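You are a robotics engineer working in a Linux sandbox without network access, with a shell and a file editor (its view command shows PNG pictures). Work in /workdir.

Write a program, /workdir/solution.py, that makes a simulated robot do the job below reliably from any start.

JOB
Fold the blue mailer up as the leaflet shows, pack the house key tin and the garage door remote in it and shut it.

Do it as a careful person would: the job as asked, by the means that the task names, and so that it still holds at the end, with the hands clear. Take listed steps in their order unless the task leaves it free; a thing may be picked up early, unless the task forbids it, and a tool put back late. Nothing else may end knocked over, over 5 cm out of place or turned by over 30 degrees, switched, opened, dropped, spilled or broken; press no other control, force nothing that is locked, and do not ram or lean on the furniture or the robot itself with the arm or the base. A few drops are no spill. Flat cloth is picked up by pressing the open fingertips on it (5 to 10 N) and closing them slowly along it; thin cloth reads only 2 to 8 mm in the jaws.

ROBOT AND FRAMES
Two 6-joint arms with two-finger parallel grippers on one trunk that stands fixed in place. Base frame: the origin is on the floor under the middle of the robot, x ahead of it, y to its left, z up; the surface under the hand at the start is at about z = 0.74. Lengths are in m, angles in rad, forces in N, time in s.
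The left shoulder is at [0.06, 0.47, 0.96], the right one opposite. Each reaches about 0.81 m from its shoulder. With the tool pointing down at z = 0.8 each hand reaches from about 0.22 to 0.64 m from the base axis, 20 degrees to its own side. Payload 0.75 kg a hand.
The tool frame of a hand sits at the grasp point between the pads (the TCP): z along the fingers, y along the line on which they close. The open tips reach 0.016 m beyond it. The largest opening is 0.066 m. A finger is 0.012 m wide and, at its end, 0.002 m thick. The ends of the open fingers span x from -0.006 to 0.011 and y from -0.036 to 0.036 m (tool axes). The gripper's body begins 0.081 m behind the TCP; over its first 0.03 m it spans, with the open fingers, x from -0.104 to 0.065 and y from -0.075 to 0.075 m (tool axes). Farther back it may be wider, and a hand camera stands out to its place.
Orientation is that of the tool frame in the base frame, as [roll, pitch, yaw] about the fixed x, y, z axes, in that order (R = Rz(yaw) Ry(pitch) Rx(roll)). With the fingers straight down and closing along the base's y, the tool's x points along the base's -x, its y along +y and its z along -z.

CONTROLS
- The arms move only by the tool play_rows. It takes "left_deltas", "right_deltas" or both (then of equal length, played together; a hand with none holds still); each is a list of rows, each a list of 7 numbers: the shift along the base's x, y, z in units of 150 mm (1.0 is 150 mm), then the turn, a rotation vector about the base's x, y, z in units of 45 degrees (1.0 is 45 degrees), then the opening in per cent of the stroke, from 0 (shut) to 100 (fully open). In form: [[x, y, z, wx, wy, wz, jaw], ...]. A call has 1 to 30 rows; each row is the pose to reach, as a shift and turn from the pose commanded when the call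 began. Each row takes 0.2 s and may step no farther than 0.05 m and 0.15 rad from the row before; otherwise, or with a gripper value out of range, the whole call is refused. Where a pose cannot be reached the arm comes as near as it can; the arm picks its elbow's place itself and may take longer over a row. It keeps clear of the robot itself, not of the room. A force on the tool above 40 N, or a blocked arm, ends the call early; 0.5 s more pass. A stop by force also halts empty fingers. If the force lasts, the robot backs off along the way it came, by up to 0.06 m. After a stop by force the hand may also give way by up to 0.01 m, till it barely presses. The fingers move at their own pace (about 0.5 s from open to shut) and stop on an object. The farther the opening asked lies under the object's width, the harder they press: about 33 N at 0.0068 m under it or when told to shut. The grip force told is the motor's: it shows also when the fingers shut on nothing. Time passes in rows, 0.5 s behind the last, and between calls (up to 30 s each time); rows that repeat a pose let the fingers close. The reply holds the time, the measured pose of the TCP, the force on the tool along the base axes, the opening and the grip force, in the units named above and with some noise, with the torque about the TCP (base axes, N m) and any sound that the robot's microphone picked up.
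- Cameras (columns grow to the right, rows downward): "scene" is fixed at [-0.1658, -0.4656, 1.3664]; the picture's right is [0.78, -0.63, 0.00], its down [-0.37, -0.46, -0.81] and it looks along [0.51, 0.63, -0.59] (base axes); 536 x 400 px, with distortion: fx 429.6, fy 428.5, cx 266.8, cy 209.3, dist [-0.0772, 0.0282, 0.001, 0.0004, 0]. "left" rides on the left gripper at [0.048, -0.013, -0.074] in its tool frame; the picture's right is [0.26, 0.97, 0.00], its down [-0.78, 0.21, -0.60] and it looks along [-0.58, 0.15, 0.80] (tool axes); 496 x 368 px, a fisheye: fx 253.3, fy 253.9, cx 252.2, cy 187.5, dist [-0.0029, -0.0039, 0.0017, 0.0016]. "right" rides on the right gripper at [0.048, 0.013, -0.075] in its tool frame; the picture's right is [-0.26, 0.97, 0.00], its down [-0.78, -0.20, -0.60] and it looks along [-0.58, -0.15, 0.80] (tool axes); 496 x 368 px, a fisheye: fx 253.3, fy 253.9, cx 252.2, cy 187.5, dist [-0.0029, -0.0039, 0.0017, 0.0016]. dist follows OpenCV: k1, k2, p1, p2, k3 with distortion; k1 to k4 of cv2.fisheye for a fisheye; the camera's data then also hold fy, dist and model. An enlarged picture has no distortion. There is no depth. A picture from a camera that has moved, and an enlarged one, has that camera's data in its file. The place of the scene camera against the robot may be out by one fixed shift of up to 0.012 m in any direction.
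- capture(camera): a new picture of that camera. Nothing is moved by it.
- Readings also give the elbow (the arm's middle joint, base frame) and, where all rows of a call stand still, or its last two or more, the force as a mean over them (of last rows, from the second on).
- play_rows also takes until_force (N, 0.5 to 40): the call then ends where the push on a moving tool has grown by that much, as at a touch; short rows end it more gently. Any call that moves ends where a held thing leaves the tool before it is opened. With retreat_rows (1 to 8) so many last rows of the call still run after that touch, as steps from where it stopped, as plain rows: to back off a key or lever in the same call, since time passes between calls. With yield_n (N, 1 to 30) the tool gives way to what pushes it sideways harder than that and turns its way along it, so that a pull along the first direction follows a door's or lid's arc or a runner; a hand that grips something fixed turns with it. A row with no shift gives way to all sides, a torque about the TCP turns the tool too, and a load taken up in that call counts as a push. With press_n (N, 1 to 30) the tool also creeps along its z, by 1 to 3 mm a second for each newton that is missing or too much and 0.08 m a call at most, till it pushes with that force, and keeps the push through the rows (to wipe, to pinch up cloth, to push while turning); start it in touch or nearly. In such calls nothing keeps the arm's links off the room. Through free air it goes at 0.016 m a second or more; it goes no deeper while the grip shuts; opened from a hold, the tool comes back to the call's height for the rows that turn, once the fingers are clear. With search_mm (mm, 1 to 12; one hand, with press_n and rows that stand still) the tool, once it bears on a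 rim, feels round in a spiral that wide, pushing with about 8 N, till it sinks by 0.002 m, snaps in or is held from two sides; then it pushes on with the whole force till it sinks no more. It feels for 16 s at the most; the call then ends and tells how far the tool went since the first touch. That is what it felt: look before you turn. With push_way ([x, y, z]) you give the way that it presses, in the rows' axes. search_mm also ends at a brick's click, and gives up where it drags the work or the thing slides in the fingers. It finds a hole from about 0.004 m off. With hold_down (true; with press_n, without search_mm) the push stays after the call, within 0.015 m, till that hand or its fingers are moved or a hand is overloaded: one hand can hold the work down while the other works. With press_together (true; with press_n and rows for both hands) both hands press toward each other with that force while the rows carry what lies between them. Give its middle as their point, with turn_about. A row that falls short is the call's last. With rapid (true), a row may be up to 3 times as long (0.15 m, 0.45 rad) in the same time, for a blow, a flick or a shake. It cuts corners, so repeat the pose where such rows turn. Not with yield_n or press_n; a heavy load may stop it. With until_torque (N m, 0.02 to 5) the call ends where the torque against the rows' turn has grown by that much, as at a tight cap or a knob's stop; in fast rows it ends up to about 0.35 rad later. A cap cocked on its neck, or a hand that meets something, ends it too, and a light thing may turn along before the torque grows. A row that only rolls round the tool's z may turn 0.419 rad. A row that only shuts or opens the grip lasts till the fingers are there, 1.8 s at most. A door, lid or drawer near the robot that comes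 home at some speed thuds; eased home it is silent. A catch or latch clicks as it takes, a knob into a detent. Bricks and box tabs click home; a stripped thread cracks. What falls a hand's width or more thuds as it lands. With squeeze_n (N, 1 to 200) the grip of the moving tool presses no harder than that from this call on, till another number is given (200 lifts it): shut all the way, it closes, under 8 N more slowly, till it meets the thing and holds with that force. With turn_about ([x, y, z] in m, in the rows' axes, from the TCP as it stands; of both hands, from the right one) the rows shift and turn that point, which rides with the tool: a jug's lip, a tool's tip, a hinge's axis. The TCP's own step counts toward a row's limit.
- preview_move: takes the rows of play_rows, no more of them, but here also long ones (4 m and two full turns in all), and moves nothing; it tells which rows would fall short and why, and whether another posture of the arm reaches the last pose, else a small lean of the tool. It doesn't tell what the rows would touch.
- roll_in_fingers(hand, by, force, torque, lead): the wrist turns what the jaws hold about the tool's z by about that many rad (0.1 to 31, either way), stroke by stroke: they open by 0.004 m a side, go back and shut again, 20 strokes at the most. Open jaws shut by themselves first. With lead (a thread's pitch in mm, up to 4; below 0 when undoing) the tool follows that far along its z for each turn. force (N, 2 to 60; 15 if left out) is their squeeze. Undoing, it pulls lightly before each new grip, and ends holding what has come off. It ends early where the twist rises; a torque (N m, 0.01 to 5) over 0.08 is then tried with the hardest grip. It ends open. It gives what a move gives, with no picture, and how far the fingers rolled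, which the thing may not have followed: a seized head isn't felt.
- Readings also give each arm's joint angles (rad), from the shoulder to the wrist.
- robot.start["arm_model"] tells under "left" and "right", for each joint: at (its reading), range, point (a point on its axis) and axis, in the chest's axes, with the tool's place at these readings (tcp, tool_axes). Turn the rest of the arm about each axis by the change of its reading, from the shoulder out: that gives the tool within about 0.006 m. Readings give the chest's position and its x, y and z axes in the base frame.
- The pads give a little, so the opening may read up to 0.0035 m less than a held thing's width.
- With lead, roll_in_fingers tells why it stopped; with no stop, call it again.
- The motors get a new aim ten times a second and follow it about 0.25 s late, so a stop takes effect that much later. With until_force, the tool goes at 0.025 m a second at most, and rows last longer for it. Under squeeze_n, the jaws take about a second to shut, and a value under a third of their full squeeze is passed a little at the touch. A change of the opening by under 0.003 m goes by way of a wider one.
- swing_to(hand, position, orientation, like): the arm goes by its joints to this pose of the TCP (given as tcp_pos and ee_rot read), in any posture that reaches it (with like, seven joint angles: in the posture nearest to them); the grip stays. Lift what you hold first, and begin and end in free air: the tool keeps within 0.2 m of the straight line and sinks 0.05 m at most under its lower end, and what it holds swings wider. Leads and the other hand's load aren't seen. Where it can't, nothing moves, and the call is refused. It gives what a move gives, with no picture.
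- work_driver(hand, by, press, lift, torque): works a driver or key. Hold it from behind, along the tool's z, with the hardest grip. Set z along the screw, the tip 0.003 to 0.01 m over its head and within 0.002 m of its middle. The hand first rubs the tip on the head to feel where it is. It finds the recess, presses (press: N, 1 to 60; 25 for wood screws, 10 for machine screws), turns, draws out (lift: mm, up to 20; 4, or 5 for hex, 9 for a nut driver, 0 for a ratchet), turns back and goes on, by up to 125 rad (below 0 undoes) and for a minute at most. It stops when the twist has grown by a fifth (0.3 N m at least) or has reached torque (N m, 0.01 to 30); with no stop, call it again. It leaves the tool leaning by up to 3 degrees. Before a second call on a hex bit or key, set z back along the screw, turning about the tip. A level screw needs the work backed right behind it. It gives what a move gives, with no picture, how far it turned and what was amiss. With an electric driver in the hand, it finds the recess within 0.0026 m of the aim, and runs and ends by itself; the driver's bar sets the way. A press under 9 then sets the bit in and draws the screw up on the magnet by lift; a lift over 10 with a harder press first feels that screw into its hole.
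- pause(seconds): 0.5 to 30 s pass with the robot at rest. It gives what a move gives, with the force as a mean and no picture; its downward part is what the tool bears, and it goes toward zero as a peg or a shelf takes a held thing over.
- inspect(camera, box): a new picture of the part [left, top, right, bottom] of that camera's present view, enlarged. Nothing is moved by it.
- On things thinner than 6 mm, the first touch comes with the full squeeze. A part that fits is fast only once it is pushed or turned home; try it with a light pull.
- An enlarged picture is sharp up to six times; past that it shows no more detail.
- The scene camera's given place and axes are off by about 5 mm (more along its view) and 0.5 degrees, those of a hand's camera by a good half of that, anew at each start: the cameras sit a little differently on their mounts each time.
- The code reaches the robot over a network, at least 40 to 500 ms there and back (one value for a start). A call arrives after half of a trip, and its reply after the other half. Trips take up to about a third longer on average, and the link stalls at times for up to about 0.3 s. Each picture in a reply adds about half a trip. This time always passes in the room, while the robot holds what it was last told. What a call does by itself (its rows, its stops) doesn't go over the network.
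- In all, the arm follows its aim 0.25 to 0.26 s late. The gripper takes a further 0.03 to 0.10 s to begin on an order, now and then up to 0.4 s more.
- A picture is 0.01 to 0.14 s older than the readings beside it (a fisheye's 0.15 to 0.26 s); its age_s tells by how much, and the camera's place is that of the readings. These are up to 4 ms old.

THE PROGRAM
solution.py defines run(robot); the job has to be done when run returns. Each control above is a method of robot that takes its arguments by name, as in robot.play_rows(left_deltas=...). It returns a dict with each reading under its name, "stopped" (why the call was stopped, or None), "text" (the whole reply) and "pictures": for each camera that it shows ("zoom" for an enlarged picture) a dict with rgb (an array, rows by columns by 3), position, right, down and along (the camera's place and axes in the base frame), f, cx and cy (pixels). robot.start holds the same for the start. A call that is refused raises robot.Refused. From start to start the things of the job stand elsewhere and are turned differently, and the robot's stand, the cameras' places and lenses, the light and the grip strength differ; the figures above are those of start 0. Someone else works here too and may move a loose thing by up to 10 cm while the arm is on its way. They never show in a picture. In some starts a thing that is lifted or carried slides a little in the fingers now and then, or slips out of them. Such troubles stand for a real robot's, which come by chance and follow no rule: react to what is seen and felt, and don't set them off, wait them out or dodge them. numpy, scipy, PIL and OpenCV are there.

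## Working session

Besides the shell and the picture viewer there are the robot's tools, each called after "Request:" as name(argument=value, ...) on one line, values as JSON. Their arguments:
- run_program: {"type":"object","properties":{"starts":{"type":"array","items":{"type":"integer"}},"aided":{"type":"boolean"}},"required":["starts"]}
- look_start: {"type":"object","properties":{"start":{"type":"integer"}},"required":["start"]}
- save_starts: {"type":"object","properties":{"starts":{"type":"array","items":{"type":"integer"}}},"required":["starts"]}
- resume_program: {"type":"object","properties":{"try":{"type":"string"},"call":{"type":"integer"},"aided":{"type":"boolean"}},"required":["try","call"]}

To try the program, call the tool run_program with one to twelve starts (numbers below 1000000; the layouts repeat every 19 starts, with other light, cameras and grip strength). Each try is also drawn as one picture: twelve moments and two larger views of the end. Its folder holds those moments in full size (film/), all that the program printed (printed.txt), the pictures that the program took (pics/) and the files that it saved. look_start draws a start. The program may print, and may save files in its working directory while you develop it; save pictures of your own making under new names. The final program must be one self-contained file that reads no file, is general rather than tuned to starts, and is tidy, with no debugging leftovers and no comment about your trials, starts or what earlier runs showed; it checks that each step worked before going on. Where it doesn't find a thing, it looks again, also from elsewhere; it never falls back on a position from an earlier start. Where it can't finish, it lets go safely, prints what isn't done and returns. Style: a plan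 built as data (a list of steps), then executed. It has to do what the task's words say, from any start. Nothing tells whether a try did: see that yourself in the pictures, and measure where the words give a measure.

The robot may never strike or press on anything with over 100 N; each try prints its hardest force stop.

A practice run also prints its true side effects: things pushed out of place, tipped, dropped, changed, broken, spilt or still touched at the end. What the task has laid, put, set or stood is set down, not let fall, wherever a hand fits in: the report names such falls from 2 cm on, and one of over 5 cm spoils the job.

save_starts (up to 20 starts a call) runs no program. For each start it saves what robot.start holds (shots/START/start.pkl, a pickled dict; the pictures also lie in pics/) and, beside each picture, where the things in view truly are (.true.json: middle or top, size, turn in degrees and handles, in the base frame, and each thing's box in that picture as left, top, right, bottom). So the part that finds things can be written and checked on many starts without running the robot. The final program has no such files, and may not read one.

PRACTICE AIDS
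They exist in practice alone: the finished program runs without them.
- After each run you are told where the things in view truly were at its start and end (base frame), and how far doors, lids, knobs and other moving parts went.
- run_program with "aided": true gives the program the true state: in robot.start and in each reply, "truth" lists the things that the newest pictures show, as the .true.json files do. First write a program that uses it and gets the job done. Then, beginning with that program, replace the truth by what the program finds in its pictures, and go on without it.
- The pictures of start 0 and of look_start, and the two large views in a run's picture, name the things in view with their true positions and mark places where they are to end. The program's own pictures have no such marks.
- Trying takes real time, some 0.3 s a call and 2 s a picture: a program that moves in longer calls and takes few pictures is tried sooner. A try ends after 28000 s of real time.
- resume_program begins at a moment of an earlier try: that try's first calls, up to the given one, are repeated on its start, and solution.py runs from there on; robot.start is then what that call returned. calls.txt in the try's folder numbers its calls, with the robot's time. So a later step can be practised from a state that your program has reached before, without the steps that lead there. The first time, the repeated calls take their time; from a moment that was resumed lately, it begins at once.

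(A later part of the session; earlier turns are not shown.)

```bash
cd /workdir; sed -n 278,330p src/d_job.py; cat src/a_geom.py
```

```text
    def fold_ear(self, hand, wall):
        """A shut finger sweeps the ear in, far enough for it to stay; it keeps low, to spare the wall's crease."""
        s, w, name = SIDE[hand], 1 if wall == "back" else -1, "%s %s ear" % (hand, wall)
        if self.state[name] > 55:
            return
        self.hold(OTHER[hand], SIDE_PLACE[hand])

        def sweep(angle, off=4):
            az = -90 + np.interp(angle, (0, 150), (-15, 15) if wall == "back" else (15, -7))
            p = on_panel(name, 59 * w, 113 * s, {**self.state, name: angle}, -off)
            return vec(p[0], p[1], 14), tool((az + 180) * s, (az * s, 50))

        first = self.state[name]
        p, R = sweep(first, 22)
        self.swing({hand: [(p - R[:, 2] * 60 + UP * 10, R, 0)]})
        self.move(hand, backed((p, R), 25), free=True)
        self.move(hand, (p,), step=10)
        self.state[wall] = min(self.state[wall], 92)
        self.move(hand, *map(sweep, np.linspace(first + 10, 152, 8)), step=8)
        self.move(hand, *map(sweep, (130, 110, 90, 70)), (sweep(70)[0] + vec(0, 35 * s, 35),), step=12, free=True)
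        self.look_round(target=(0, 50 * s, 25), folds={name: (72, 15), wall: (self.state[wall], 6)})
        require(self.state[name] > 55, "the %s has not stayed in" % name)

    def side_stroke(self, hand, outer, total, lean, jaw, lap, off):
        """One finger lies `lap` from the inner wall's end; `total` is the sum of the side's three creases."""
        s, R = SIDE[hand], tool(180, (-90 * SIDE[hand], lean))
        creases = {hand + " outer": outer, hand + " top": (total - outer) / 2, hand + " inner": (total - outer) / 2}
        return between(on_panel(hand + " inner", 14, s * (204 - lap), creases, -off), R, vec(0, s, 0), jaw), R, jaw

    def lift_side(self, hand):
        """The holder rolls the mailer; the hand reaches under the raised side and carries it up and over."""
        s, other = SIDE[hand], OTHER[hand]
        rim = 84 if self.state[other + " outer"] > 45 else 121
        level, roll = self.pose(other), s * 24 * 288 / (204 + rim)
        axes = lambda lean: tool(180, (-90 * s, lean))
        self.swing({hand: [(vec(-75, 165 * s, 110), axes(60), 0)]})
        self.move(other, rolled(level, roll / 2, rim), rolled(level, roll, rim), step=8, turn=3)
        self.move(hand, (vec(-75, 160 * s, 62), axes(66)), free=True)
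        self.move(hand, (vec(14, 158 * s, 62),), step=12)
        self.together([{other: rolled(level, roll / 2, rim), hand: (vec(14, 154 * s, 68),)},
                       {other: level, hand: self.side_stroke(hand, 46, 50, 66, 0, 26, 3)}], step=6, turn=3)
        return [(60, 65, 58, 0, 25, 2), (75, 80, 48, 0, 24, 2), (88, 97, 36, 12, 23, 2), (90, 125, 28, 30, 23, 1),
                (91, 155, 20, 42, 23, 1)]

    def straddle_side(self, hand):
        """Brings the open fingers down round a side that has sprung back."""
        outer = self.state[hand + " outer"]
        p, R, jaw = self.side_stroke(hand, outer, 154, 34, 54, 23, 14)
        self.swing({hand: [(p + UP * 50, R, jaw)]})
        self.move(hand, (p,), free=True)
        return [(outer, 156, 34, 52, 23, 1), ((outer + 91) / 2, 168, 26, 48, 23, 1)]

    def fold_side(self, hand):
import re

import cv2
import numpy as np
from scipy.ndimage import map_coordinates
from scipy.spatial.transform import Rotation

# Lengths are in mm and angles in degrees, except for joint angles (rad).
# World: the robot's base frame with z = 0 on the table.
# Mailer frame: origin under the middle of its base, u toward the lid, v to the left.
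TABLE = np.array([0.0, 0.0, 740.0])
HANDS = ("left", "right")
SIDE = {"left": 1, "right": -1}
OTHER = {"left": "right", "right": "left"}
UP = np.array([0.0, 0.0, 1.0])


class Trouble(Exception):
    """A step did not work."""


# ---------------------------------------------------------------- geometry

def vec(*x):
    return np.array(x, float)


def heading(az):
    return vec(np.cos(np.radians(az)), np.sin(np.radians(az)), 0)


def rodrigues(w):
    return cv2.Rodrigues(np.asarray(w, float))[0]


def rotvec(R):
    return Rotation.from_matrix(R).as_rotvec()


def spin(axis, angle):
    return rodrigues(np.asarray(axis, float) * np.radians(angle))


def rz(angle):
    return spin((0, 0, 1), angle)


def wrap(angle):
    return (angle + 180) % 360 - 180


def tool(face, *leans):
    """Fingers down, hand camera on the side `face`; each (azimuth, angle) leans the tips that way."""
    R = rz(face) @ np.diag([1.0, -1.0, -1.0])
    for az, angle in leans:
        R = spin(heading(az - 90), angle) @ R
    return R


def between(tip, R, way, gap):
    """Where the middle between the fingertips is when the finger that closes along `way` is at `tip`."""
    return np.asarray(tip, float) + R[:, 1] * np.sign(R[:, 1] @ way) * gap / 2


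# ---------------------------------------------------------------- the mailer

def mirrored(half):
    return half + [(u, -v) for u, v in half[::-1] if v]


def build_panels():
    """name: (parent, a point on its crease, the azimuth in which it lies from there, outline on the flat blank)"""
    panels = {
        "base": (None, (0, 0), 0, mirrored([(-46.5, 83.2), (46.5, 83.2)])),
        "front": ("base", (-46.5, 0), 180, mirrored(
            [(-93, 0), (-94.5, 5.5), (-98.5, 9.5), (-104.3, 11), (-104.3, 80.8), (-46.5, 80.8)])),
        "back": ("base", (46.5, 0), 0, mirrored([(46.5, 80.8), (104.4, 80.8)])),
        "lid": ("back", (104.4, 0), 0, mirrored([(104.4, 72), (194.4, 72)])),
        "flap": ("lid", (194.4, 0), 0, mirrored(
            [(194.4, 67.3), (223.7, 67.3), (232, 65.4), (239.6, 61), (244.3, 53.7), (246, 45.5)])),
    }
    ear = [(102.3, 80.8), (101, 97.5), (86.5, 122.2), (53.5, 122.2), (49.7, 118), (49.7, 80.8)]
    sides = {
        "front ear": ("front", 80.8, [(-u, v) for u, v in ear]),
        "back ear": ("back", 80.8, ear),
        "outer": ("base", 83.2, [(-48, 83.2), (-48, 141.5), (48, 141.5), (48, 83.2)]),
        "top": ("%s outer", 141.5, [(-44.2, 141.5), (-44, 148.2), (44, 148.2), (44.2, 141.5)]),
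        "inner": ("%s top", 148.2, [(-44, 148.2), (-41, 204), (41, 204), (44, 148.2)]),
        "wing": ("lid", 72, [(107.3, 72), (108.3, 80.7), (111.3, 88), (117, 96.4), (125, 104.7), (134, 113),
                             (144.7, 120.8), (170, 120.8), (187.3, 72)]),
    }
    for side, s in (("left", 1), ("right", -1)):
        for name, (parent, crease, outline) in sides.items():
            panels[side + " " + name] = (parent.replace("%s", side), (0, s * crease), 90 * s,
                                         [(u, s * v) for u, v in outline])
    return panels


PANELS = build_panels()
CARD = 3.0


def panel_poses(folds):
    """For each panel the turn and shift that take it from the flat blank to its folded place."""
    poses = {"base": (np.eye(3), np.zeros(3))}
    for name, (parent, point, az, _) in PANELS.items():
        if parent:
            R, t = poses[parent]
            E, pivot = spin(heading(az - 90), folds.get(name, 0.0)), vec(*point, CARD / 2)
            poses[name] = (R @ E, t + R @ (pivot - E @ pivot))
    return poses


def tilt_of(state):
    return rodrigues(np.radians([state.get("roll", 0), state.get("pitch", 0), 0]))


def on_panel(name, u, v, folds, z=0.0):
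    """Where a point of the flat blank is when it is folded."""
    R, t = panel_poses(folds)[name]
    return R @ vec(u, v, z) + t


def edge_grip(u, v, az, side):
    """A tip pose that pinches the flat blank: fingers along the azimuth, the tool's y up (side 1) or down (-1)."""
    return vec(u, v, CARD / 2), np.c_[np.cross(UP * side, heading(az)), UP * side, heading(az)]


def folded(name, pose, folds):
    """Where a pose that rides on a panel of the flat blank is when it is folded."""
    R, t = panel_poses(folds)[name]
    return R @ pose[0] + t, R @ pose[1]


def swung(pose, pivot, axis, angle):
    E = spin(axis, angle)
    return pivot + E @ (pose[0] - pivot), E @ pose[1]


def rolled(pose, angle, rim):
    """A pose that rides on the mailer when that is rolled about a line along u, `rim` from its middle."""
    return swung(pose, vec(0, -np.sign(angle) * rim, 0), (1, 0, 0), angle)


def backed(pose, distance):
    return pose[0] - pose[1][:, 2] * distance, pose[1]


def on_arc(name, radius, angle, along):
    """The point of a panel at `radius` from its crease and `along` it, when only that crease is folded."""
    _, point, az, _ = PANELS[name]
    out, a = heading(az), np.radians(angle)
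    return vec(*point, CARD / 2) + np.abs(heading(az + 90)) * along + radius * (out * np.cos(a) + vec(0, 0, np.sin(a)))


class Frame:
    """A place and turn on the table."""

    def __init__(self, x=0.0, y=0.0, yaw=0.0):
        self.origin, self.yaw, self.R = vec(x, y, 0), float(yaw), rz(yaw)

    def world(self, p):
        return np.asarray(p, float) @ self.R.T + self.origin

    def local(self, p):
        return (np.asarray(p, float) - self.origin) @ self.R

    def near(self, other, distance, turn):
        return np.linalg.norm(self.origin - other.origin) < distance and abs(wrap(self.yaw - other.yaw)) < turn

    def carried(self, pose, goal, share):
        """A pose in this frame after riding with it `share` of the way to `goal`."""
        on_way = Frame(*(self.origin + (goal.origin - self.origin) * share)[:2],
                       self.yaw + wrap(goal.yaw - self.yaw) * share)
        return self.local(on_way.world(pose[0])), self.R.T @ on_way.R @ pose[1]


WORLD = Frame()


def hooked(name, radius, angle, along, R, lap):
    """Where a fingertip is that reaches `lap` under the edge of a panel, whichever of the two touches the other."""
    edge = on_arc(name, radius, angle, along)
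    inward = (on_arc(name, 0, angle, along) - edge) / radius
    outside = (on_arc(name, radius, angle - 1, along) - edge) / np.radians(radius)
    finger = R[:, 2] / np.hypot(R[:, 2] @ inward, R[:, 2] @ outside)
    return edge + outside * (CARD / 2 + lap * max(0, finger @ outside)) \
        + inward * lap * (finger @ inward if finger @ outside > 0 else 1)
```

```bash
cd /workdir; cat src/b_arm.py; cat dev/over.py
```

```text
# ---------------------------------------------------------------- the arms

JOINTS = [0, 1, 3, 4, 5, 6]
PLAY = np.radians([0.27, 1.1, 0.5, 0.4, 0.35, 0.3])   # how far friction keeps each joint behind its aim
TIP = 16.0
WIDE = 66.0
DOWN = [0, 0, -1]


def camera_pose(picture):
    axes = np.array([picture[key] for key in ("right", "down", "along")]).T
    return np.array(picture["position"]) * 1000 - TABLE, Rotation.from_matrix(axes).as_matrix()


class Arm:
    """One arm: q is read, `plan` is where it should be, `aim` is what it was told, `bias` the encoders' error."""

    def __init__(self, name, start):
        model, chest = start["arm_model"][name], np.array(start["chest position"])
        self.name = name
        self.rest = np.array(model["at"])[JOINTS]
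        self.limits = np.array(model["range"])[JOINTS]
        self.points = (np.array(model["point"])[JOINTS] + chest) * 1000 - TABLE
        self.axes = np.array([a / np.linalg.norm(a) for a in np.array(model["axis"])[JOINTS]])
        self.tcp = (np.array(model["tcp"]) + chest) * 1000 - TABLE
        self.tool = Rotation.from_matrix(np.array(model["tool_axes"]).T).as_matrix()
        self.bias, self.mount = np.zeros(6), np.zeros(6)
        self.flipped = False
        self.read(start)
        (p, R), (eye, axes) = self.pose, camera_pose(start["pictures"][name])
        self.seat = R.T @ (eye - p), R.T @ axes
        self.plan, self.aim, self.jaw = self.q.copy(), self.q.copy(), min(WIDE, self.gap)

    def read(self, reply):
        get = lambda key: np.array(reply[self.name + "_" + key])
        self.pose = get("tcp_pos") * 1000 - TABLE, Rotation.from_euler("xyz", get("ee_rot")).as_matrix()
        self.q = self.inverse(*self.pose, get("joint angles")[JOINTS])
        self.gap, self.force, self.grip = get("finger_gap") * 1000, get("ft_force"), get("finger_force")

    def chain(self, q):
        R, t, axes, points = np.eye(3), np.zeros(3), [], []
        for axis, point, turn in zip(self.axes, self.points, q - self.rest):
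            axes.append(R @ axis)
            points.append(R @ point + t)
            E = rodrigues(axis * turn)
            t, R = t + R @ (point - E @ point), R @ E
        return R @ self.tcp + t, R @ self.tool, np.array(axes), np.array(points)

    def forward(self, q):
        return self.chain(q)[:2]

    def inverse(self, p, R, seed):
        q = np.array(seed, float)
        for _ in range(60):
            at, turn, axes, points = self.chain(q)
            J = np.r_[np.cross(axes, at - points).T / 1000, axes.T]
            error = np.r_[(p - at) / 1000, rotvec(R @ turn.T)]
            step = np.linalg.solve(J.T @ J + 1e-5 * np.eye(6), J.T @ error)
            q += step / max(1, abs(step).max() / 0.3)
            if abs(step).max() < 1e-5:
                break
        return q

    def tip(self, q=None):
        """The true place of the middle between the fingertips, and the tool's true axes."""
        p, R = self.forward((self.q if q is None else q) + self.bias)
        return p + R[:, 2] * TIP, R

    def solve(self, p, R, seed=None):
        """Joint readings for a tip pose: near `seed`, or else in the usual posture."""
        if seed is not None:
            q = self.inverse(p - R[:, 2] * TIP, R, seed + self.bias)
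        else:
            way = p - R[:, 2] * 200 - self.points[0]
            waist = np.arctan2(way[1], way[0]) * self.axes[0, 2]
            q = self.inverse(p - R[:, 2] * TIP, R, vec(waist, 0.6, 1.3, 0, 0.9, 0))
            if (q[4] < 0) != self.flipped:
                q[3:] = q[3] + np.pi, -q[4], q[5] + np.pi
            q = (q + np.pi) % (2 * np.pi) - np.pi
        q = q - self.bias
        if np.linalg.norm(self.tip(q)[0] - p) > 0.5 or (q < self.limits[:, 0] + 0.02).any() \
                or (q > self.limits[:, 1] - 0.02).any():
            raise Trouble("the %s hand cannot reach %s (joints %s)" % (self.name, p.round(), np.degrees(q).round()))
        return q

    def row(self, origin, aim):
        p, R = self.forward(aim)
        row = [*(p - origin[0]) / 150, *rotvec(R @ origin[1].T) / (np.pi / 4), min(100, self.jaw / WIDE * 100)]
        return [float(x) for x in row]

    def halt(self):
        self.plan, self.aim = self.q.copy(), self.q.copy()

    def line(self, frame, waypoints, step, turn, start=None):
        """Rows (joints, opening) along straight lines through (tip, axes, opening); None keeps a value."""
        (q, jaw), rows = start or (self.plan, self.jaw), []
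        p, R = self.tip(q)
        for waypoint in waypoints:
            to, axes, opening = (*waypoint, None, None)[:3]
            p1 = p if to is None else frame.world(to)
            R1 = R if axes is None else frame.R @ axes
            jaw1 = jaw if opening is None else opening
            w = rotvec(R1 @ R.T)
            n = max(1, int(np.ceil(max(np.linalg.norm(p1 - p) / step, np.degrees(np.linalg.norm(w)) / turn))))
            for k in np.arange(1, n + 1) / n:
                q = self.solve(p + (p1 - p) * k, rodrigues(w * k) @ R, q)
                rows.append((q, jaw + (jaw1 - jaw) * k))
            p, R, jaw = p1, R1, jaw1
        return rows

    def swing(self, start, p, R, jaw):
        """Rows that go by the joints from `start` to a tip pose."""
        goal = self.solve(p, R)
        for n in range(1, 200):
            path = [start + (goal - start) * k / n for k in range(n + 1)]
            poses = [self.forward(q) for q in path]
            if all(np.linalg.norm(b[0] - a[0]) < 32 and np.linalg.norm(rotvec(b[1] @ a[1].T)) < 0.11
                   for a, b in zip(poses, poses[1:])):
                return [(q, jaw) for q in path[1:]]


class Hands:
    """Moves both arms, leading each joint by its play."""

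    def __init__(self, robot):
        self.robot = robot
        self.arms = {hand: Arm(hand, robot.start) for hand in HANDS}
        self.frame = WORLD
        self.clicked = False

    def take(self, reply):
        self.clicked |= "click" in reply["text"]
        for arm in self.arms.values():
            arm.read(reply)
        return reply

    def play(self, paths, wait=0, free=False, lead=6, **options):
        """Plays rows for one or both arms. After a `free` move the arms are taken to be where they were planned."""
        count = max(len(rows) for rows in paths.values()) + wait
        first = 0
        while first < count:
            deltas = {}
            for hand, rows in paths.items():
                arm = self.arms[hand]
                origin = arm.forward(arm.aim)
                deltas[hand + "_deltas"] = []
                for k in range(first, min(count, first + 24)):
                    q, arm.jaw = rows[min(k, len(rows) - 1)]
                    shift = np.clip((q - arm.plan) * lead, -0.7 * PLAY, 0.7 * PLAY)
                    arm.aim = q + np.clip(arm.aim - arm.plan + shift, -PLAY, PLAY)
                    arm.plan = q
                    deltas[hand + "_deltas"].append(arm.row(origin, arm.aim))
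            reply = self.take(self.robot.play_rows(**deltas, **options))
            if not reply["stopped"]:
                first += 24
                continue
            for hand in paths:
                self.arms[hand].halt()
            if "left the tool" not in reply["stopped"]:
                raise Trouble(reply["stopped"])
            first += max(1, int(re.search(r"row (\d+)", reply["stopped"]).group(1)) - 2)
        if free:
            for hand in paths:
                arm = self.arms[hand]
                arm.aim, arm.plan = arm.aim + arm.q - arm.plan, arm.q.copy()

    def go(self, ways, step=20, turn=5, **options):
        """ways: {hand: waypoints in the mailer's frame}"""
        self.play({hand: self.arms[hand].line(self.frame, w, step, turn) for hand, w in ways.items()}, **options)

    def move(self, hand, *waypoints, **options):
        self.go({hand: waypoints}, **options)

    def together(self, stops, step, turn):
        """Both hands pass each stop, {hand: waypoint}, at the same moment."""
        paths = {hand: [] for hand in stops[0]}
        for stop in stops:
            fine = {hand: self.arms[hand].line(self.frame, [w], step / 3, turn / 3, *paths[hand][-1:])
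                    for hand, w in stop.items()}
            count = -(-max(len(rows) for rows in fine.values()) // 3)
            for hand, rows in fine.items():
                paths[hand] += [rows[-(-k * len(rows) // count) - 1] for k in range(1, count + 1)]
        self.play(paths)

    def swing(self, poses, frame=None, **options):
        """poses: {hand: tip poses (tip, axes, opening) in free air, taken in turn}"""
        frame = frame or self.frame
        paths = {}
        for hand, stops in poses.items():
            arm, rows = self.arms[hand], []
            for p, R, jaw in stops:
                rows += arm.swing(rows[-1][0] if rows else arm.plan, frame.world(p), frame.R @ R, jaw)
            paths[hand] = rows
        self.play(paths, free=True, **options)

    def take_up_play(self, hand, way, count):
        """Slowly leads the joints for a move along `way`, without moving yet."""
        arm = self.arms[hand]
        p, R = arm.tip(arm.plan)
        lead = np.clip(arm.aim - arm.plan + 6 * (arm.solve(p + self.frame.R @ way, R, arm.plan) - arm.plan), -PLAY, PLAY)
        aims = np.linspace(arm.aim, arm.plan + lead, count + 1)[1:]
        origin = arm.forward(arm.aim)
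        reply = self.take(self.robot.play_rows(**{hand + "_deltas": [arm.row(origin, aim) for aim in aims]}))
        arm.aim = aims[-1]
        if reply["stopped"]:
            arm.halt()
            raise Trouble(reply["stopped"])

    def press(self, hands, force, rows=7, **options):
        self.go({hand: [(None,)] for hand in hands}, wait=rows, press_n=force, push_way=DOWN, free=True, **options)

    def jaws(self, hand, opening, wait=2):
        self.move(hand, (None, None, opening), wait=wait)

    def flip(self, hand, p, R):
        """Takes the wrist over to its other posture, ending at a tip pose in free air."""
        arm = self.arms[hand]
        arm.flipped = not arm.flipped
        goal = arm.solve(self.frame.world(p), self.frame.R @ R)
        at, axes = arm.forward(goal)
        self.take(self.robot.swing_to(hand=hand, position=((at + TABLE) / 1000).tolist(),
                                      orientation=Rotation.from_matrix(axes).as_euler("xyz").tolist(),
                                      like=np.insert(goal, 2, 0).tolist()))
        arm.aim, arm.plan = goal, arm.q.copy()

    def at(self, hand):
        return self.frame.local(self.arms[hand].tip()[0])

    def planned(self, hand):
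        arm = self.arms[hand]
        return self.frame.local(arm.tip(arm.plan)[0])

    def pose(self, hand):
        return self.at(hand), self.frame.R.T @ self.arms[hand].tip()[1]

    def lag(self, hand):
        """How far something holds the tip off its planned place."""
        return self.at(hand) - self.planned(hand)

    def pause(self, seconds):
        self.take(self.robot.pause(seconds=seconds))



# ---------------------------------------------------------------- development overlay
import pickle,json,sys,glob,copy,traceback
np.set_printoptions(precision=0,suppress=True,linewidth=200)
def tname(n): return n[12:].replace(' wall top',' top').replace(' wall','').replace('lid wing','wing').replace('tuck ','')
def short(n): return ''.join(w[0] for w in n.split()).upper() if ' ' in n else n
def caller():
    f=sys._getframe(2)
    while f.f_code.co_name in ('look','look_round','play','go','move','swing','together','jaws','press','take','pause','rise','touch_down','bring'): f=f.f_back
    return f.f_code.co_name
class Spy:
    def __init__(s,r): s.r=r; s.n=0; s.start=r.start; s.Refused=r.Refused; s.truth={}; s.t=0
    def __getattr__(s,k):
        def call(**a):
            s.n+=1; s.last=k; r=getattr(s.r,k)(**a); s.t=r.get('t',s.t)
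            for t in r.get('truth') or []: s.truth[t['name']]=t
            for w in ('click','thud','crack'):
                if w in r.get('text',''): LOG('   sound #%d %s'%(s.n,w))
            if r.get('stopped'): LOG('   stop #%d %s'%(s.n,r['stopped'][:110]))
            return r
        return call
def LOG(*a): print(*a,file=open('dev.txt','a'))
class Dev(Job):
    gauge=np.zeros(3); k=0; dry=False
    def take(s,r):
        Job.take(s,r)
        if not s.dry: open('log.txt','a').write(json.dumps(dict(n=s.robot.n,by=caller(),**{h:dict(at=list(s.at(h).round(1)),lag=list(s.lag(h).round(1)),F=list((s.frame.R.T@a.force).round()),gap=round(a.gap,1),q=list(np.degrees(a.q).round(1))) for h,a in s.arms.items()}),default=float)+'\n')
        if not s.dry and caller() in EACH and s.robot.last=='play_rows': s.zoom(caller(),110)
        return r
    def true(s):
        T={tname(n):t['now'] for n,t in s.robot.truth.items() if 'now' in t and 'mailer' in n}; t=s.robot.truth.get('blue mailer')
        if t: T.update(x=t['centre'][0]*1000+s.gauge[0],y=t['centre'][1]*1000+s.gauge[1],yaw=wrap(t['yaw']+90)+s.gauge[2],tilt=t['tilt'])
        return T
    def picture(s,hand):
        v=Job.picture(s,hand); s.views=getattr(s,'views',[])[-3:]+[v]; return v
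    def keep(s,tag,views,**more):
        s.k+=1; pickle.dump(dict(views=[(v.arm.name,v.q,v.lens) for v in views],cal={h:(a.bias,a.mount) for h,a in s.arms.items()},truth=s.true(),things=dict(s.robot.truth),**more),open('v%03d_%s.pkl'%(s.k,tag),'wb'))
    def look(s,movers=(),target=(0,0,30),folds=None,cameras=HANDS,tilted=False):
        s.who=caller(); s.robot.truth={}
        if s.dry:
            s.state.update({n:a for n,(a,_) in (folds or {}).items()},z=12*tilted,roll=0,pitch=0)
            if movers: s.swing({h:[s.outlook(h,target)] for h in movers},WORLD)
            return
        Job.look(s,movers,target,folds,cameras,tilted)
    def survey(s):
        if s.dry: s.aside(*HANDS); return s.believe(dict(zip(('x','y','yaw'),s.robot.r.place)))
        Job.survey(s); T=s.true()
        if 'x' in T: s.gauge=np.array([s.state[k]-T[k] for k in ('x','y','yaw')])
        LOG('gauge',s.gauge,*[np.degrees(a.bias) for a in s.arms.values()])
    def see_thing(s,hand,name,middle,reach):
        if s.dry: return (vec(443,358,16),157) if name==TIN else (vec(381,-262,16),-5)
        s.robot.truth={}; r=Job.see_thing(s,hand,name,middle,reach); t=s.robot.truth.get(name); s.keep('thing',s.views[-1:],name=name,middle=middle,reach=reach)
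        LOG('#%d v%d'%(s.robot.n,s.k),name[:5],r and (s.frame.local(r[0])[:2] if reach<50 else r[0][:2]),r and t and ('err',r[0][:2]-np.array(t['centre'][:2])*1000-s.gauge[:2],round(wrap(np.degrees(0)+r[1]-t['yaw'])),'tilt',t['tilt'])); return r
    def in_hand(s,name):
        if s.dry: return vec(0,0,5)
        s.robot.truth={}; r=Job.in_hand(s,name); t=s.robot.truth.get(name); s.keep('held',s.views[-1:],name=name); tip,R=s.arms[FETCHER[name]].tip()
        LOG('#%d v%d held'%(s.robot.n,s.k),r,t and ('true',(np.array(t['centre'])*1000-TABLE+s.gauge*(1,1,0)-tip)@R+(0,0,8),t['tilt'])); return r
    def zoom(s,tag,rad=150):
        if s.dry or not ZOOM: return
        c=s.robot.start['pictures']['scene']; P=(s.frame.world((20,0,50))+TABLE)/1000-c['position']; d=P@np.array([c['right'],c['down'],c['along']]).T
        uv=d[:2]/d[2]*c['f']+(c['cx'],c['cy']); k=c['f']*rad/1000/np.linalg.norm(P); s.robot.truth={}
        r=s.robot.inspect(camera='scene',box=[int(x) for x in (max(0,uv[0]-k*1.33),max(0,uv[1]-k),min(536,uv[0]+k*1.33),min(400,uv[1]+k))])
        cv2.imwrite('z%03d_%s.png'%(s.robot.n,tag),r['pictures']['zoom']['rgb'][...,::-1]); T=s.true()
        new={k:v for k,v in T.items() if k in PANELS and abs(v-getattr(s,'told',{}).get(k,0))>2.5}; s.told={**getattr(s,'told',{}),**new}
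        if new or not tag in EACH: LOG('#%d TRUE %s'%(s.robot.n,tag),' '.join('%s=%.0f'%(short(k),v) for k,v in sorted(new.items())))
_fit=fit_mailer
def fit_mailer(views,expected,spreads):
    st,doubt=_fit(views,expected,spreads); s=JOB; T=s.true(); s.keep(s.who,views,expected=dict(expected),spreads=spreads,state=st)
    big=lambda k:k in T and abs(st[k]-T[k])>(3 if k in ('x','y') else 1.5 if k=='yaw' else 5)
    LOG('#%d v%d %s m%.2f'%(s.robot.n,s.k,s.who,misfit(views,st)),' '.join('%s%.0f'%(short(k)+'=' if k not in ('x','y','yaw') else '',st[k])+('(%.0f)'%T[k] if big(k) else '') for k in spreads if spreads[k]>=5 or big(k) and abs(st[k]-T[k])>8))
    return st,doubt
EACH=(); ZOOM=True; RESUME=None; STOP=99
_run=run
def wrapped(i,step):
    def f(job,*a):
        if not job.dry:
            job.pause(0.5); job.at_step=i
            pickle.dump((job.robot.n,job.robot.start,{k:v for k,v in job.__dict__.items() if k not in ('robot','arms','views','frame')},{h:x.__dict__ for h,x in job.arms.items()}),open('s%02d.pkl'%i,'wb'))
            LOG('== %d %s #%d t%.0f'%(i,step.__name__,job.robot.n,job.robot.t))
        else: print('==',i,step.__name__)
        try: getattr(job,step.__name__)(*a)
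        except Exception as e:
            LOG('!!',repr(e)[:160],[(x.name,x.lineno) for x in traceback.extract_tb(e.__traceback__)][1:4]); job.zoom('fail%d'%i); raise
        if i>2: job.zoom('end%d'%i)
    return f
def run(robot):
    global JOB,Job_,PLAN
    spy=Spy(robot); first=0; dry=type(robot).__name__=='Mock'
    if RESUME and not dry:
        first=RESUME[1]; spy.n,spy.start,d,arms=pickle.load(open(glob.glob('/workdir/runs/%s/s%02d.pkl'%RESUME)[0],'rb'))
    JOB=Dev(spy); JOB.dry=dry
    if dry: robot.dry=JOB; JOB.dry_setup=robot.setup(JOB,globals())
    elif RESUME:
        JOB.__dict__.update(d); JOB.believe({})
        for h,a in JOB.arms.items(): a.__dict__.update(arms[h])
    PLAN=[(t,wrapped(i,f),*a) for i,(t,f,*a) in enumerate(PLAN)][first:STOP]
    _run.__globals__['make_job']=lambda r:JOB
    src=_run.__code__.replace(co_names=tuple('make_job' if n=='Job' else n for n in _run.__code__.co_names))
    type(_run)(src,globals())(spy)
    if not dry: print('t',spy.t)
```

```bash
cd /workdir; cat src/c_look.py; diff src_065/d_job.py src/d_job.py | sed -n 1,10p; grep -n "def fold_side" -A32 src_065/d_job.py
```

```text
# ---------------------------------------------------------------- pictures

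class View:
    """A picture of a hand's camera with the joint readings at which it was taken."""

    def __init__(self, arm, picture):
        p, R = camera_pose(picture)
        R = R @ arm.seat[1].T
        self.arm, self.q, self.lens = arm, arm.inverse(p - R @ arm.seat[0], R, arm.q), picture
        self.rgb = cv2.GaussianBlur(picture["rgb"].astype("f4"), (0, 0), 0.7)
        red, blue = self.rgb[..., 0], self.rgb[..., 2]
        self.tint = blue - red - 0.1 * (blue + red)
        self.blue = self.tint > 6
        wood = (red - blue > 12 + 0.12 * (red + blue)) & (red > 0.38 * np.percentile(red, 95))
        self.clear = wood | (self.rgb.min(2) > 105) & (self.tint < 0)
        self.votes = cv2.resize(self.blue * np.float32(1) - self.clear, None, fx=0.5, fy=0.5,
                                interpolation=cv2.INTER_AREA)

    def camera(self):
        arm = self.arm
        p, R = arm.forward(self.q + arm.bias)
        return p + R @ (arm.seat[0] + arm.mount[:3]), R @ rodrigues(arm.mount[3:]) @ arm.seat[1]

    def project(self, points):
        p, R = self.camera()
        d, lens = (points - p) @ R, self.lens
        r = np.maximum(np.hypot(d[..., 0], d[..., 1]), 1e-6)
        angle = np.minimum(np.arctan2(r, d[..., 2]), 1.7)
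        scale = angle * np.polyval([*lens["dist"][::-1], 1], np.minimum(angle, 1.3) ** 2) / r
        return d[..., :2] * scale[..., None] * (lens["f"], lens["fy"]) + (lens["cx"], lens["cy"])

    def sample(self, image, pixels, outside=0):
        return map_coordinates(image.astype("f4"), [pixels[..., 1], pixels[..., 0]], order=1, cval=outside)

    def flatten(self, image, xs, ys, origin, axes=np.eye(3)):
        """The image as it lies on the xy plane of the given axes; rows go with x."""
        pixels = self.project(origin + xs[:, None, None] * axes[:, 0] + ys[:, None] * axes[:, 1]).astype("f4")
        return cv2.remap(image.astype("f4"), pixels[..., 0], pixels[..., 1], cv2.INTER_LINEAR)


def rim_samples(step=5.0):
    """Points round each panel on the flat blank: panel, place, outward direction, and whether it is mid-edge."""
    rows = []
    for index, (_, _, _, outline) in enumerate(PANELS.values()):
        corners = np.array(outline, float)
        turn = np.sign(cv2.contourArea(corners.astype("f4"), True))
        for a, b in zip(corners, np.roll(corners, -1, 0)):
            length = np.linalg.norm(b - a)
            n, out = int(np.ceil(length / step)), turn * vec(b[1] - a[1], a[0] - b[0]) / length
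            rows += [(index, *(a + (b - a) * k / n), 0, *out, 0, k > 0) for k in range(n)]
    rows = np.array(rows)
    return rows[:, 0].astype(int), rows[:, 1:4], rows[:, 4:7], rows[:, 7] > 0


RIM_PANEL, RIM, RIM_OUT, RIM_MID = rim_samples()
RIM_STARTS = np.flatnonzero(np.diff(RIM_PANEL)) + 1


def rim_points(state):
    """The rim points of both faces in the world, with outward directions. state: x, y, yaw, tilts and folds."""
    poses = panel_poses(state)
    base = rz(state["yaw"]) @ tilt_of(state)
    R = np.array([base @ poses[name][0] for name in PANELS])[RIM_PANEL]
    t = np.array([base @ poses[name][1] for name in PANELS])[RIM_PANEL] + (state["x"], state["y"], state.get("z", 0))
    under = np.einsum("nij,nj->ni", R, RIM) + t
    return np.array([under, under + R[:, :, 2] * CARD]), np.einsum("nij,nj->ni", R, RIM_OUT)


def silhouette(view, pixels, scale):
    mask = np.zeros([int(n * scale) for n in view.blue.shape], "u1")
    for face in pixels:
        for outline in np.split(((face + 0.5) * scale * 16 - 8).round().astype("i4"), RIM_STARTS):
            cv2.fillPoly(mask, [outline], 1, shift=4)
    return mask


def find_edges(view, state, reach):
    """For rim points that should stand against the background: which, the edge found near them and its normal."""
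    points, out = rim_points(state)
    pixels = view.project(points)
    along = view.project(points + np.cross(out, points[1] - points[0]) / CARD) - pixels
    normal = along[..., ::-1] * (1, -1) / np.maximum(np.linalg.norm(along, axis=-1, keepdims=True), 1e-6)
    mask = silhouette(view, pixels, 2)
    covered = lambda by: view.sample(mask, (pixels + normal * by) * 2 + 0.5, 1) > 0.3
    flip = covered(1.2) | covered(3)
    free = (~flip | ~(covered(-1.2) | covered(-3))) & RIM_MID
    normal[flip] *= -1
    apart = ((pixels - pixels[::-1]) * normal).sum(-1)
    which = np.nonzero(free & (apart >= 0))
    pixels, normal = pixels[which], normal[which]
    steps = np.arange(-reach - 3, reach + 3.1, 0.5)
    line = pixels[:, None] + steps[:, None] * normal[:, None]
    tint = view.sample(view.tint, line)
    inside, outside = view.sample(view.blue, line)[:, :-12], view.sample(view.clear, line)[:, 12:]
    drop = tint[:, 4:-8] - tint[:, 8:-4]
    score = np.where((inside > 0.9) & (outside > 0.9), drop * np.exp(-(steps[6:-6] / reach) ** 2), 0)
    best = np.arange(len(score)), score.argmax(1)
    above_middle = (tint[:, 6:-6] - (tint[:, :-12] + tint[:, 12:]) / 2)[best]
    offset = steps[6:-6][best[1]] + np.clip(above_middle / np.maximum(drop[best] / 2, 1), -1, 1)
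    found = score[best] > 0
    return tuple(w[found] for w in which), (pixels + offset[:, None] * normal)[found], normal[found]


def edge_errors(views, state, edges):
    points = rim_points(state)[0]
    return [((view.project(points[which]) - target) * normal).sum(1)
            for view, (which, target, normal) in zip(views, edges)]


def fit_edges(views, values, spread, apply, reaches):
    """Moves `values` (known to within `spread`) till the outline of apply(values) lies on the edges in the views."""
    x = np.zeros(len(values))
    for reach in reaches:
        edges = [find_edges(view, apply(values + x * spread), reach) for view in views]
        errors = lambda x: np.concatenate(edge_errors(views, apply(values + x * spread), edges))
        r, noise = errors(x), max(0.7, reach / 5)
        J = np.array([errors(x + step) - r for step in np.eye(len(x)) * 0.01]).T * 100
        change = np.zeros(len(x))
        for _ in range(4):
            weight = 0.15 / (noise ** 2 + (r + J @ change) ** 2)
            firmness = J.T @ (J * weight[:, None]) + np.eye(len(x))
            change = -np.linalg.solve(firmness, J.T @ (weight * r) + x)
        x += change
    state = apply(values + x * spread)
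    return state, edge_errors(views, state, edges), np.sqrt(np.diag(np.linalg.inv(firmness))) * spread


def find_blank(views):
    """The rough place of the flat blank, by trying its shape at every turn on a plan view."""
    xs, ys, half = np.arange(0, 800, 5), np.arange(-450, 650, 5), 52
    votes = sum(view.flatten(view.blue * 1.0 - view.clear, xs, ys, UP * CARD) for view in views)
    best = (-np.inf,)
    for yaw in range(-180, 180, 4):
        shape = np.zeros((2 * half + 1, 2 * half + 1), "f4")
        for outline in np.split(rim_points(dict(x=0, y=0, yaw=yaw))[0][0], RIM_STARTS):
            cv2.fillPoly(shape, [(outline[:, 1::-1] / 5 + half).round().astype("i4")], 1)
        match = cv2.matchTemplate(cv2.copyMakeBorder(votes, *[half] * 4, cv2.BORDER_CONSTANT), shape, cv2.TM_CCORR)
        i, j = np.unravel_index(match.argmax(), match.shape)
        best = max(best, (match[i, j] / shape.sum(), xs[i], ys[j], yaw))
    return dict(x=best[1], y=best[2], yaw=best[3])


def calibrate(arms, views):
    """Fits the encoders' errors, the cameras' seats and the place of the flat blank to the views."""
    def apply(values):
        for k, arm in enumerate(arms):
            arm.bias, arm.mount = values[3 + 12 * k:9 + 12 * k], values[9 + 12 * k:15 + 12 * k]
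        return dict(zip(("x", "y", "yaw"), values))

    values = np.zeros(3 + 12 * len(arms))
    apply(values)
    values[:3] = list(find_blank(views).values())
    per_arm = np.r_[np.radians([1.5, 1.5, 1.5, 2.5, 2.5, 2.5]), [4] * 3, [0.006] * 3]
    spread = np.r_[25, 25, 8, np.tile(per_arm, len(arms))]
    return fit_edges(views, values, spread, apply, (45, 40, 30, 22, 15, 10, 6, 4, 3, 3))


def descend(cost, size, steps):
    """A pattern search from zero, one value at a time."""
    x = np.zeros(size)
    best = cost(x)
    for step in steps:
        for _ in range(8):
            before = best
            for move in np.r_[np.eye(size), -np.eye(size)] * step:
                if (tried := cost(x + move)) < best:
                    x, best = x + move, tried
            if best == before:
                break
    return x, best


def joined(patches, region):
    """The patches that reach into the region."""
    labels = cv2.connectedComponents(patches.astype("u1"))[1]
    return np.isin(labels, np.unique(labels[patches & region]))


def misfit(views, state):
    """The share of the mailer's area in the views that the model gets wrong."""
    wrong = right = 0
    for view in views:
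        mask = silhouette(view, view.project(rim_points(state)[0]), 1) > 0
        wrong += (mask & joined(view.clear, ~mask)).sum() + (~mask & joined(view.blue, mask)).sum()
        right += (mask & view.blue).sum()
    return (wrong + 1) / (wrong + right + 1)


def fit_mailer(views, expected, spreads):
    """The mailer's state in the views, and how well each fitted value is known. spreads: how far each may be off."""
    loose = [key for key in spreads if spreads[key] >= 5]
    moved = lambda x: {**expected, **{k: expected.get(k, 0) + spreads[k] * v for k, v in zip(loose, x)}}

    def cost(x):
        points = rim_points(moved(x))[0]
        return 12 * np.log1p(x ** 2).sum() - sum(view.votes[silhouette(view, view.project(points), 0.5) > 0].sum()
                                                 for view in views)

    rough = moved(descend(cost, len(loose), (1.5, 0.7, 0.3, 0.12))[0])
    state, _, doubt = fit_edges(views, vec(*[rough.get(key, 0) for key in spreads]), vec(*spreads.values()),
                                lambda values: {**expected, **dict(zip(spreads, values))}, (14, 9, 5, 3))
    return state, dict(zip(spreads, doubt))


# ---------------------------------------------------------------- the things to pack

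TIN, REMOTE = "house key tin", "garage door remote"
SIZES = {TIN: (82.0, 50.0), REMOTE: (72.0, 44.0)}
THICK = 16.0


def draw_top(name, pitch):
    """The shades of a thing's matt top at `pitch` mm a pixel, with the places of its rows (lengthwise) and columns."""
    length, width = SIZES[name]
    top = np.full((int(length * 4), int(width * 4)), 1 if name == TIN else 0.3, "f4")
    at = lambda along, across: (int((across + width / 2) * 4), int((along + length / 2) * 4))
    patch = lambda a, b, shade: cv2.rectangle(top, at(*a), at(*b), shade, -1)
    if name == TIN:
        patch((-28.5, -13.5), (28.5, -7), 0.62)
        cv2.circle(top, at(-12.5, 7), 26, 0.25, 10)
        for a, b in (((-6, 5.2), (21, 8.8)), ((11, 0), (13.5, 6)), ((16, 1.5), (19, 6))):
            patch(a, b, 0.25)
    else:
        patch((-28.5, -15), (1.5, 15), 0.8)
        patch((6, -2), (29, 2), 0.6)
    rim = 15 if name == TIN else 6
    xs, ys = (np.arange(-(n := (size - rim) // (2 * pitch)), n + 1) * pitch for size in (length, width))
    top = cv2.GaussianBlur(top, (0, 0), 2 * pitch + 1)
    return map_coordinates(top, np.meshgrid((xs + length / 2) * 4, (ys + width / 2) * 4, indexing="ij")), xs, ys


def fit_thing(view, name, middle, axes, shifts, turns):
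    """Moves a thing's top along and about its own axes, by about the given spreads, till it matches the picture."""
    top, xs, ys = draw_top(name, 1)
    grey, spreads = np.log(view.rgb[..., :2].mean(2) + 10), np.r_[shifts, np.radians(turns)]
    pose = lambda x: (middle + axes @ (x * spreads)[:3], axes @ rodrigues((x * spreads)[3:]))

    def pattern(image, blur):
        values = (cv2.GaussianBlur(image, (0, 0), blur) - cv2.GaussianBlur(image, (0, 0), 2.5 * blur)).ravel()
        return values / (np.linalg.norm(values) + 1e-6)

    x = np.zeros(6)
    for blur in np.repeat((3, 2, 1.4), 5):
        errors = lambda x: pattern(view.flatten(grey, xs, ys, *pose(x)), blur) - pattern(np.log(top), blur)
        r = errors(x)
        J = np.array([errors(x + step) - r for step in np.eye(6) * 0.1]).T * 10
        x -= np.linalg.solve(J.T @ J + 0.005 * np.eye(6), J.T @ r + 0.005 * x)
    return 1 - (errors(x) ** 2).sum() / 2, *pose(x)


def find_thing(view, name, middle, reach, axes=np.eye(3)):
    """The best match (score, middle, axes) for a thing's top in the xy plane of `axes`, within `reach` of `middle`."""
    top, grid = draw_top(name, 2)[0], np.arange(-reach - 46, reach + 47, 2.0)
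    flat = view.flatten(cv2.GaussianBlur(view.rgb[..., :2].mean(2), (0, 0), 0.7), grid, grid, middle, axes)
    centre, matches = (len(grid) - 1) / 2, []
    for yaw in range(0, 360, 6):
        turned = cv2.warpAffine(flat, cv2.getRotationMatrix2D((centre, centre), -yaw, 1), flat.shape)
        match = cv2.matchTemplate(turned, top, cv2.TM_CCOEFF_NORMED)
        match[cv2.matchTemplate(turned, top, cv2.TM_CCOEFF) < 25 * top.var() * top.size] = 0
        place = np.unravel_index(match.argmax(), match.shape)
        offset = (place + (np.array(top.shape) - 1) / 2 - centre) * 2
        matches.append((match[place], middle + axes @ rz(yaw) @ vec(*offset, 0), axes @ rz(yaw)))
    matches.sort(key=lambda match: -match[0])
    return max((fit_thing(view, name, p, R, (4, 4, 1), (0, 0, 5)) for _, p, R in matches[:4]), key=lambda m: m[0])
13a14
> TRIES = 3
86c87
<         if score > (0.55 if name == TIN else 0.82):
---
>         if score > 0.78:
140,142c141,143
<         way = {hand: heading(-116 * s) for hand, s in SIDE.items()}
<         axes = {hand: tool(154 * s, (-124 * s, 14)) for hand, s in SIDE.items()}
<         pad = lambda hand, v, z: between(vec(-84, SIDE[hand] * (v + 2.6), z), axes[hand], way[hand], WIDE)
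297:    def fold_side(self, hand):
298-        """Stands the outer wall up, rolls the inner wall over the ears and presses its tab home."""
299-        s, other = SIDE[hand], OTHER[hand]
300-        self.hold(other, SIDE_PLACE[hand])
301-        rim = 84 if self.state[other + " outer"] > 45 else 121
302-        level, roll = self.pose(other), s * 24 * 288 / (204 + rim)
303-        axes = lambda lean: tool(180, (-90 * s, lean))
304-        creases = lambda outer, total: {hand + " outer": outer, hand + " top": (total - outer) / 2,
305-                                        hand + " inner": (total - outer) / 2}
306-
307-        def stroke(outer, total, lean, jaw, lap, off):
308-            tip = on_panel(hand + " inner", 14, s * (204 - lap), creases(outer, total), -off)
309-            return between(tip, axes(lean), vec(0, s, 0), jaw), axes(lean), jaw
310-
311-        self.swing({hand: [(vec(-75, 165 * s, 110), axes(60), 0)]})
312-        self.move(other, rolled(level, roll / 2, rim), rolled(level, roll, rim), step=8, turn=3)
313-        self.move(hand, (vec(-75, 160 * s, 62), axes(66)), free=True)
314-        self.move(hand, (vec(14, 158 * s, 62),), step=12)
315-        self.together([{other: rolled(level, roll / 2, rim), hand: (vec(14, 154 * s, 68),)},
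316-                       {other: level, hand: stroke(46, 50, 66, 0, 26, 3)}], step=6, turn=3)
317-        self.move(hand, *[stroke(*row) for row in (
318-            (60, 65, 58, 0, 25, 2), (75, 80, 48, 0, 24, 2), (88, 97, 36, 12, 23, 2), (90, 125, 28, 30, 23, 1),
319-            (91, 155, 20, 42, 23, 1), (92, 180, 12, 46, 24, 1), (92, 210, 6, 42, 22, 1), (91, 235, 0, 36, 18, 1),
320-            (90, 250, -5, 27, 13, 1))], step=6, turn=4)
321-        self.jaws(hand, 0, wait=3)
322-        self.clicked, gap, z = False, self.arms[hand].gap, self.planned(hand)[2]
323-        self.move(hand, (vec(14, 77 * s, z), axes(5)), turn=2, wait=1)
324-        self.move(hand, (vec(14, 79 * s, z - 2), axes(-8)), turn=2, wait=1)
325-        self.move(hand, (None, axes(-2), 22), wait=2)
326-        self.move(hand, (vec(14, 79 * s, 80), axes(6), 26), (vec(8, 68 * s, 82), axes(55), 0), free=True)
327-        self.move(hand, (vec(8, 66 * s, 66),), step=8)
328-        self.press([hand], 12, rows=9)
329-        self.move(hand, (vec(14, 100 * s, 110),), free=True)
```

```bash
cd /workdir; nproc; cat runs/066_start1/dev.txt | cut -c1-200 | sed -n 1,75p; ls runs/066_start1 | head -20; cat dev/lg.py dev/sum.py
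```

```text
2
== 0 survey #1 t1
gauge [-3.  3.  0.] [-0. -0.  1. -1.  1. -2.] [ 1.  0. -0.  0. -0. -3.]
== 1 clear_away #35 t84
#37 v1 house [468. 302.] ('err', array([-3.,  1.]), 0, 'tilt', 0)
== 2 clear_away #38 t88
#40 v2 garag [ 367. -277.] ('err', array([4., 0.]), 0, 'tilt', 0)
== 3 fold_front #41 t92
#45 v3 drag m0.01 412 60 -62
#57 v4 drag m0.01 396 -3 -4
#70 v5 front_gaps m0.01 396 -5 -5 LFE=-5 RFE=-31 z=12 roll=-4 pitch=1
#93 v6 fold_front m0.02 404 -2 -3 front=73(82) LFE=-5(-11) RFE=-1(-26)
#94 TRUE end3 front=82 LFE=-11 RFE=-26
== 4 fold_back #95 t189
#99 v7 hold m0.02 404 -2 -3 front=82
#103 v8 hold m0.02 404 -2 -3
#113 v9 hold m0.01 351 -9 38
#132 v10 fold_back m0.01 355 -8 38 back=89 lid=-57 LBE=-1 RBE=-36
#133 TRUE end4 back=89 front=94 lid=-56 RBE=-33
== 5 fold_ear #134 t326
#142 v11 hold m0.01 377 16 -10
#151 v12 fold_ear m0.01 376 12 -10 back=81 LBE=72
#152 TRUE end5 back=81 front=90 LBE=69
== 6 fold_ear #153 t356
#162 v13 fold_ear m0.01 377 12 -11 front=91 LFE=76
#163 TRUE end6 LFE=74
== 7 fold_ear #164 t373
#170 v14 hold m0.02 377 12 -11 front=86
#174 v15 hold m0.02 377 12 -10
#184 v16 hold m0.01 377 23 5
#193 v17 fold_ear m0.01 379 23 6 back=78 RBE=73
#194 TRUE end7 back=78 RBE=70
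== 8 fold_ear #195 t414
#204 v18 fold_ear m0.01 379 24 6 front=91 RFE=73
#205 TRUE end8 RFE=75
== 9 fold_side #206 t432
#226 v19 fold_side m0.01 377 20 5 back=76 RO=51 RT=90(-18)
!! Trouble('the right tab has not clicked home') [('fold_side', 1053), ('require', 716)]
#227 TRUE fail9 lid=-60 RFE=86 RI=93 RT=-18
== 9 fold_side #233 t482
#237 v20 hold m0.04 378 19 5 front=93(83) RFE=90(80) RBE=90(75) RT=89(-18)
#241 v21 hold m0.06 374 22 3 front=92(83) RFE=90(80) RT=89(-18)
#251 v22 hold m0.04 377 22 5 RT=89(-18)
   stop #260 stopped in row 14 (right hand): the held thing left the tool; the commanded pose is now the measured one
#268 v23 fold_side m0.01 379 24 5 back=72 RBE=90(73) RO=52 RT=90(25)
!! Trouble('the right tab has not clicked home') [('fold_side', 1053), ('require', 716)]
#269 TRUE fail9 back=73 RBE=73 RT=25
== 9 fold_side #275 t542
#279 v24 hold m0.02 379 23 5 front=91(83) RFE=90(80) RBE=90(73) RT=89(25)
#283 v25 hold m0.02 376 23 4 front=92(83) RFE=90(80) RT=87(25)
#293 v26 hold m0.01 376 22 5 RBE=90(72) RT=87(25)
#309 v27 fold_side m0.01 377 25 6 back=72 RBE=90(73) RO=52 RT=90(26)
!! Trouble('the right tab has not clicked home') [('fold_side', 1053), ('require', 716)]
#310 TRUE fail9 
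calls.txt
dev.txt
film
film.png
log.txt
pics
printed.txt
s00.pkl
s01.pkl
s02.pkl
s03.pkl
s04.pkl
s05.pkl
s06.pkl
s07.pkl
s08.pkl
s09.pkl
solution.py
v001_thing.pkl
v002_thing.pkl
"""lg.py RUN a b [hand]: the per-call log"""
import sys,json,glob
run,a,b=sys.argv[1],int(sys.argv[2]),int(sys.argv[3]); hs=sys.argv[4:] or ['left','right']
f=lambda x:' '.join('%.0f'%v for v in x)
for l in open(glob.glob('/workdir/runs/%s/log.txt'%run)[0]):
    d=json.loads(l)
    if a<=d['n']<=b: print(d['n'],d['by'],*['| %s %s lag %s F %s g%.1f'%(h[0],f(d[h]['at']),f(d[h]['lag']),f(d[h]['F']),d[h]['gap']) for h in hs])
"""sum.py RUN : one short block per start"""
import sys,glob,re
for f in sorted(glob.glob('/workdir/runs/%s_*/dev.txt'%sys.argv[1])):
    out=[]
    for l in open(f):
        l=l.strip()
        if l.startswith('=='): p=l.split(); out.append('|%s%s'%(p[1],p[3] if len(sys.argv)>2 else ''))
        elif l.startswith('!!'): out.append(re.sub(r"Trouble|\[.*","",l)[:90])
        elif 'TRUE end' in l or 'TRUE fail' in l: out+=l.split()[3:]
        elif l.startswith('sound'): out.append('<'+l.split()[2]+'>')
        elif l.startswith('stop'): out.append('<'+l[:50]+'>')
        elif 'None None' in l: out.append('<unseen>')
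        elif (m:=re.search(r' m(0\.[1-9]\d|1\.\d\d)',l)): out.append('<m%s@%s>'%(m.group(1),l.split()[1]))
    print(f.split('/')[-2],' '.join(out))
```

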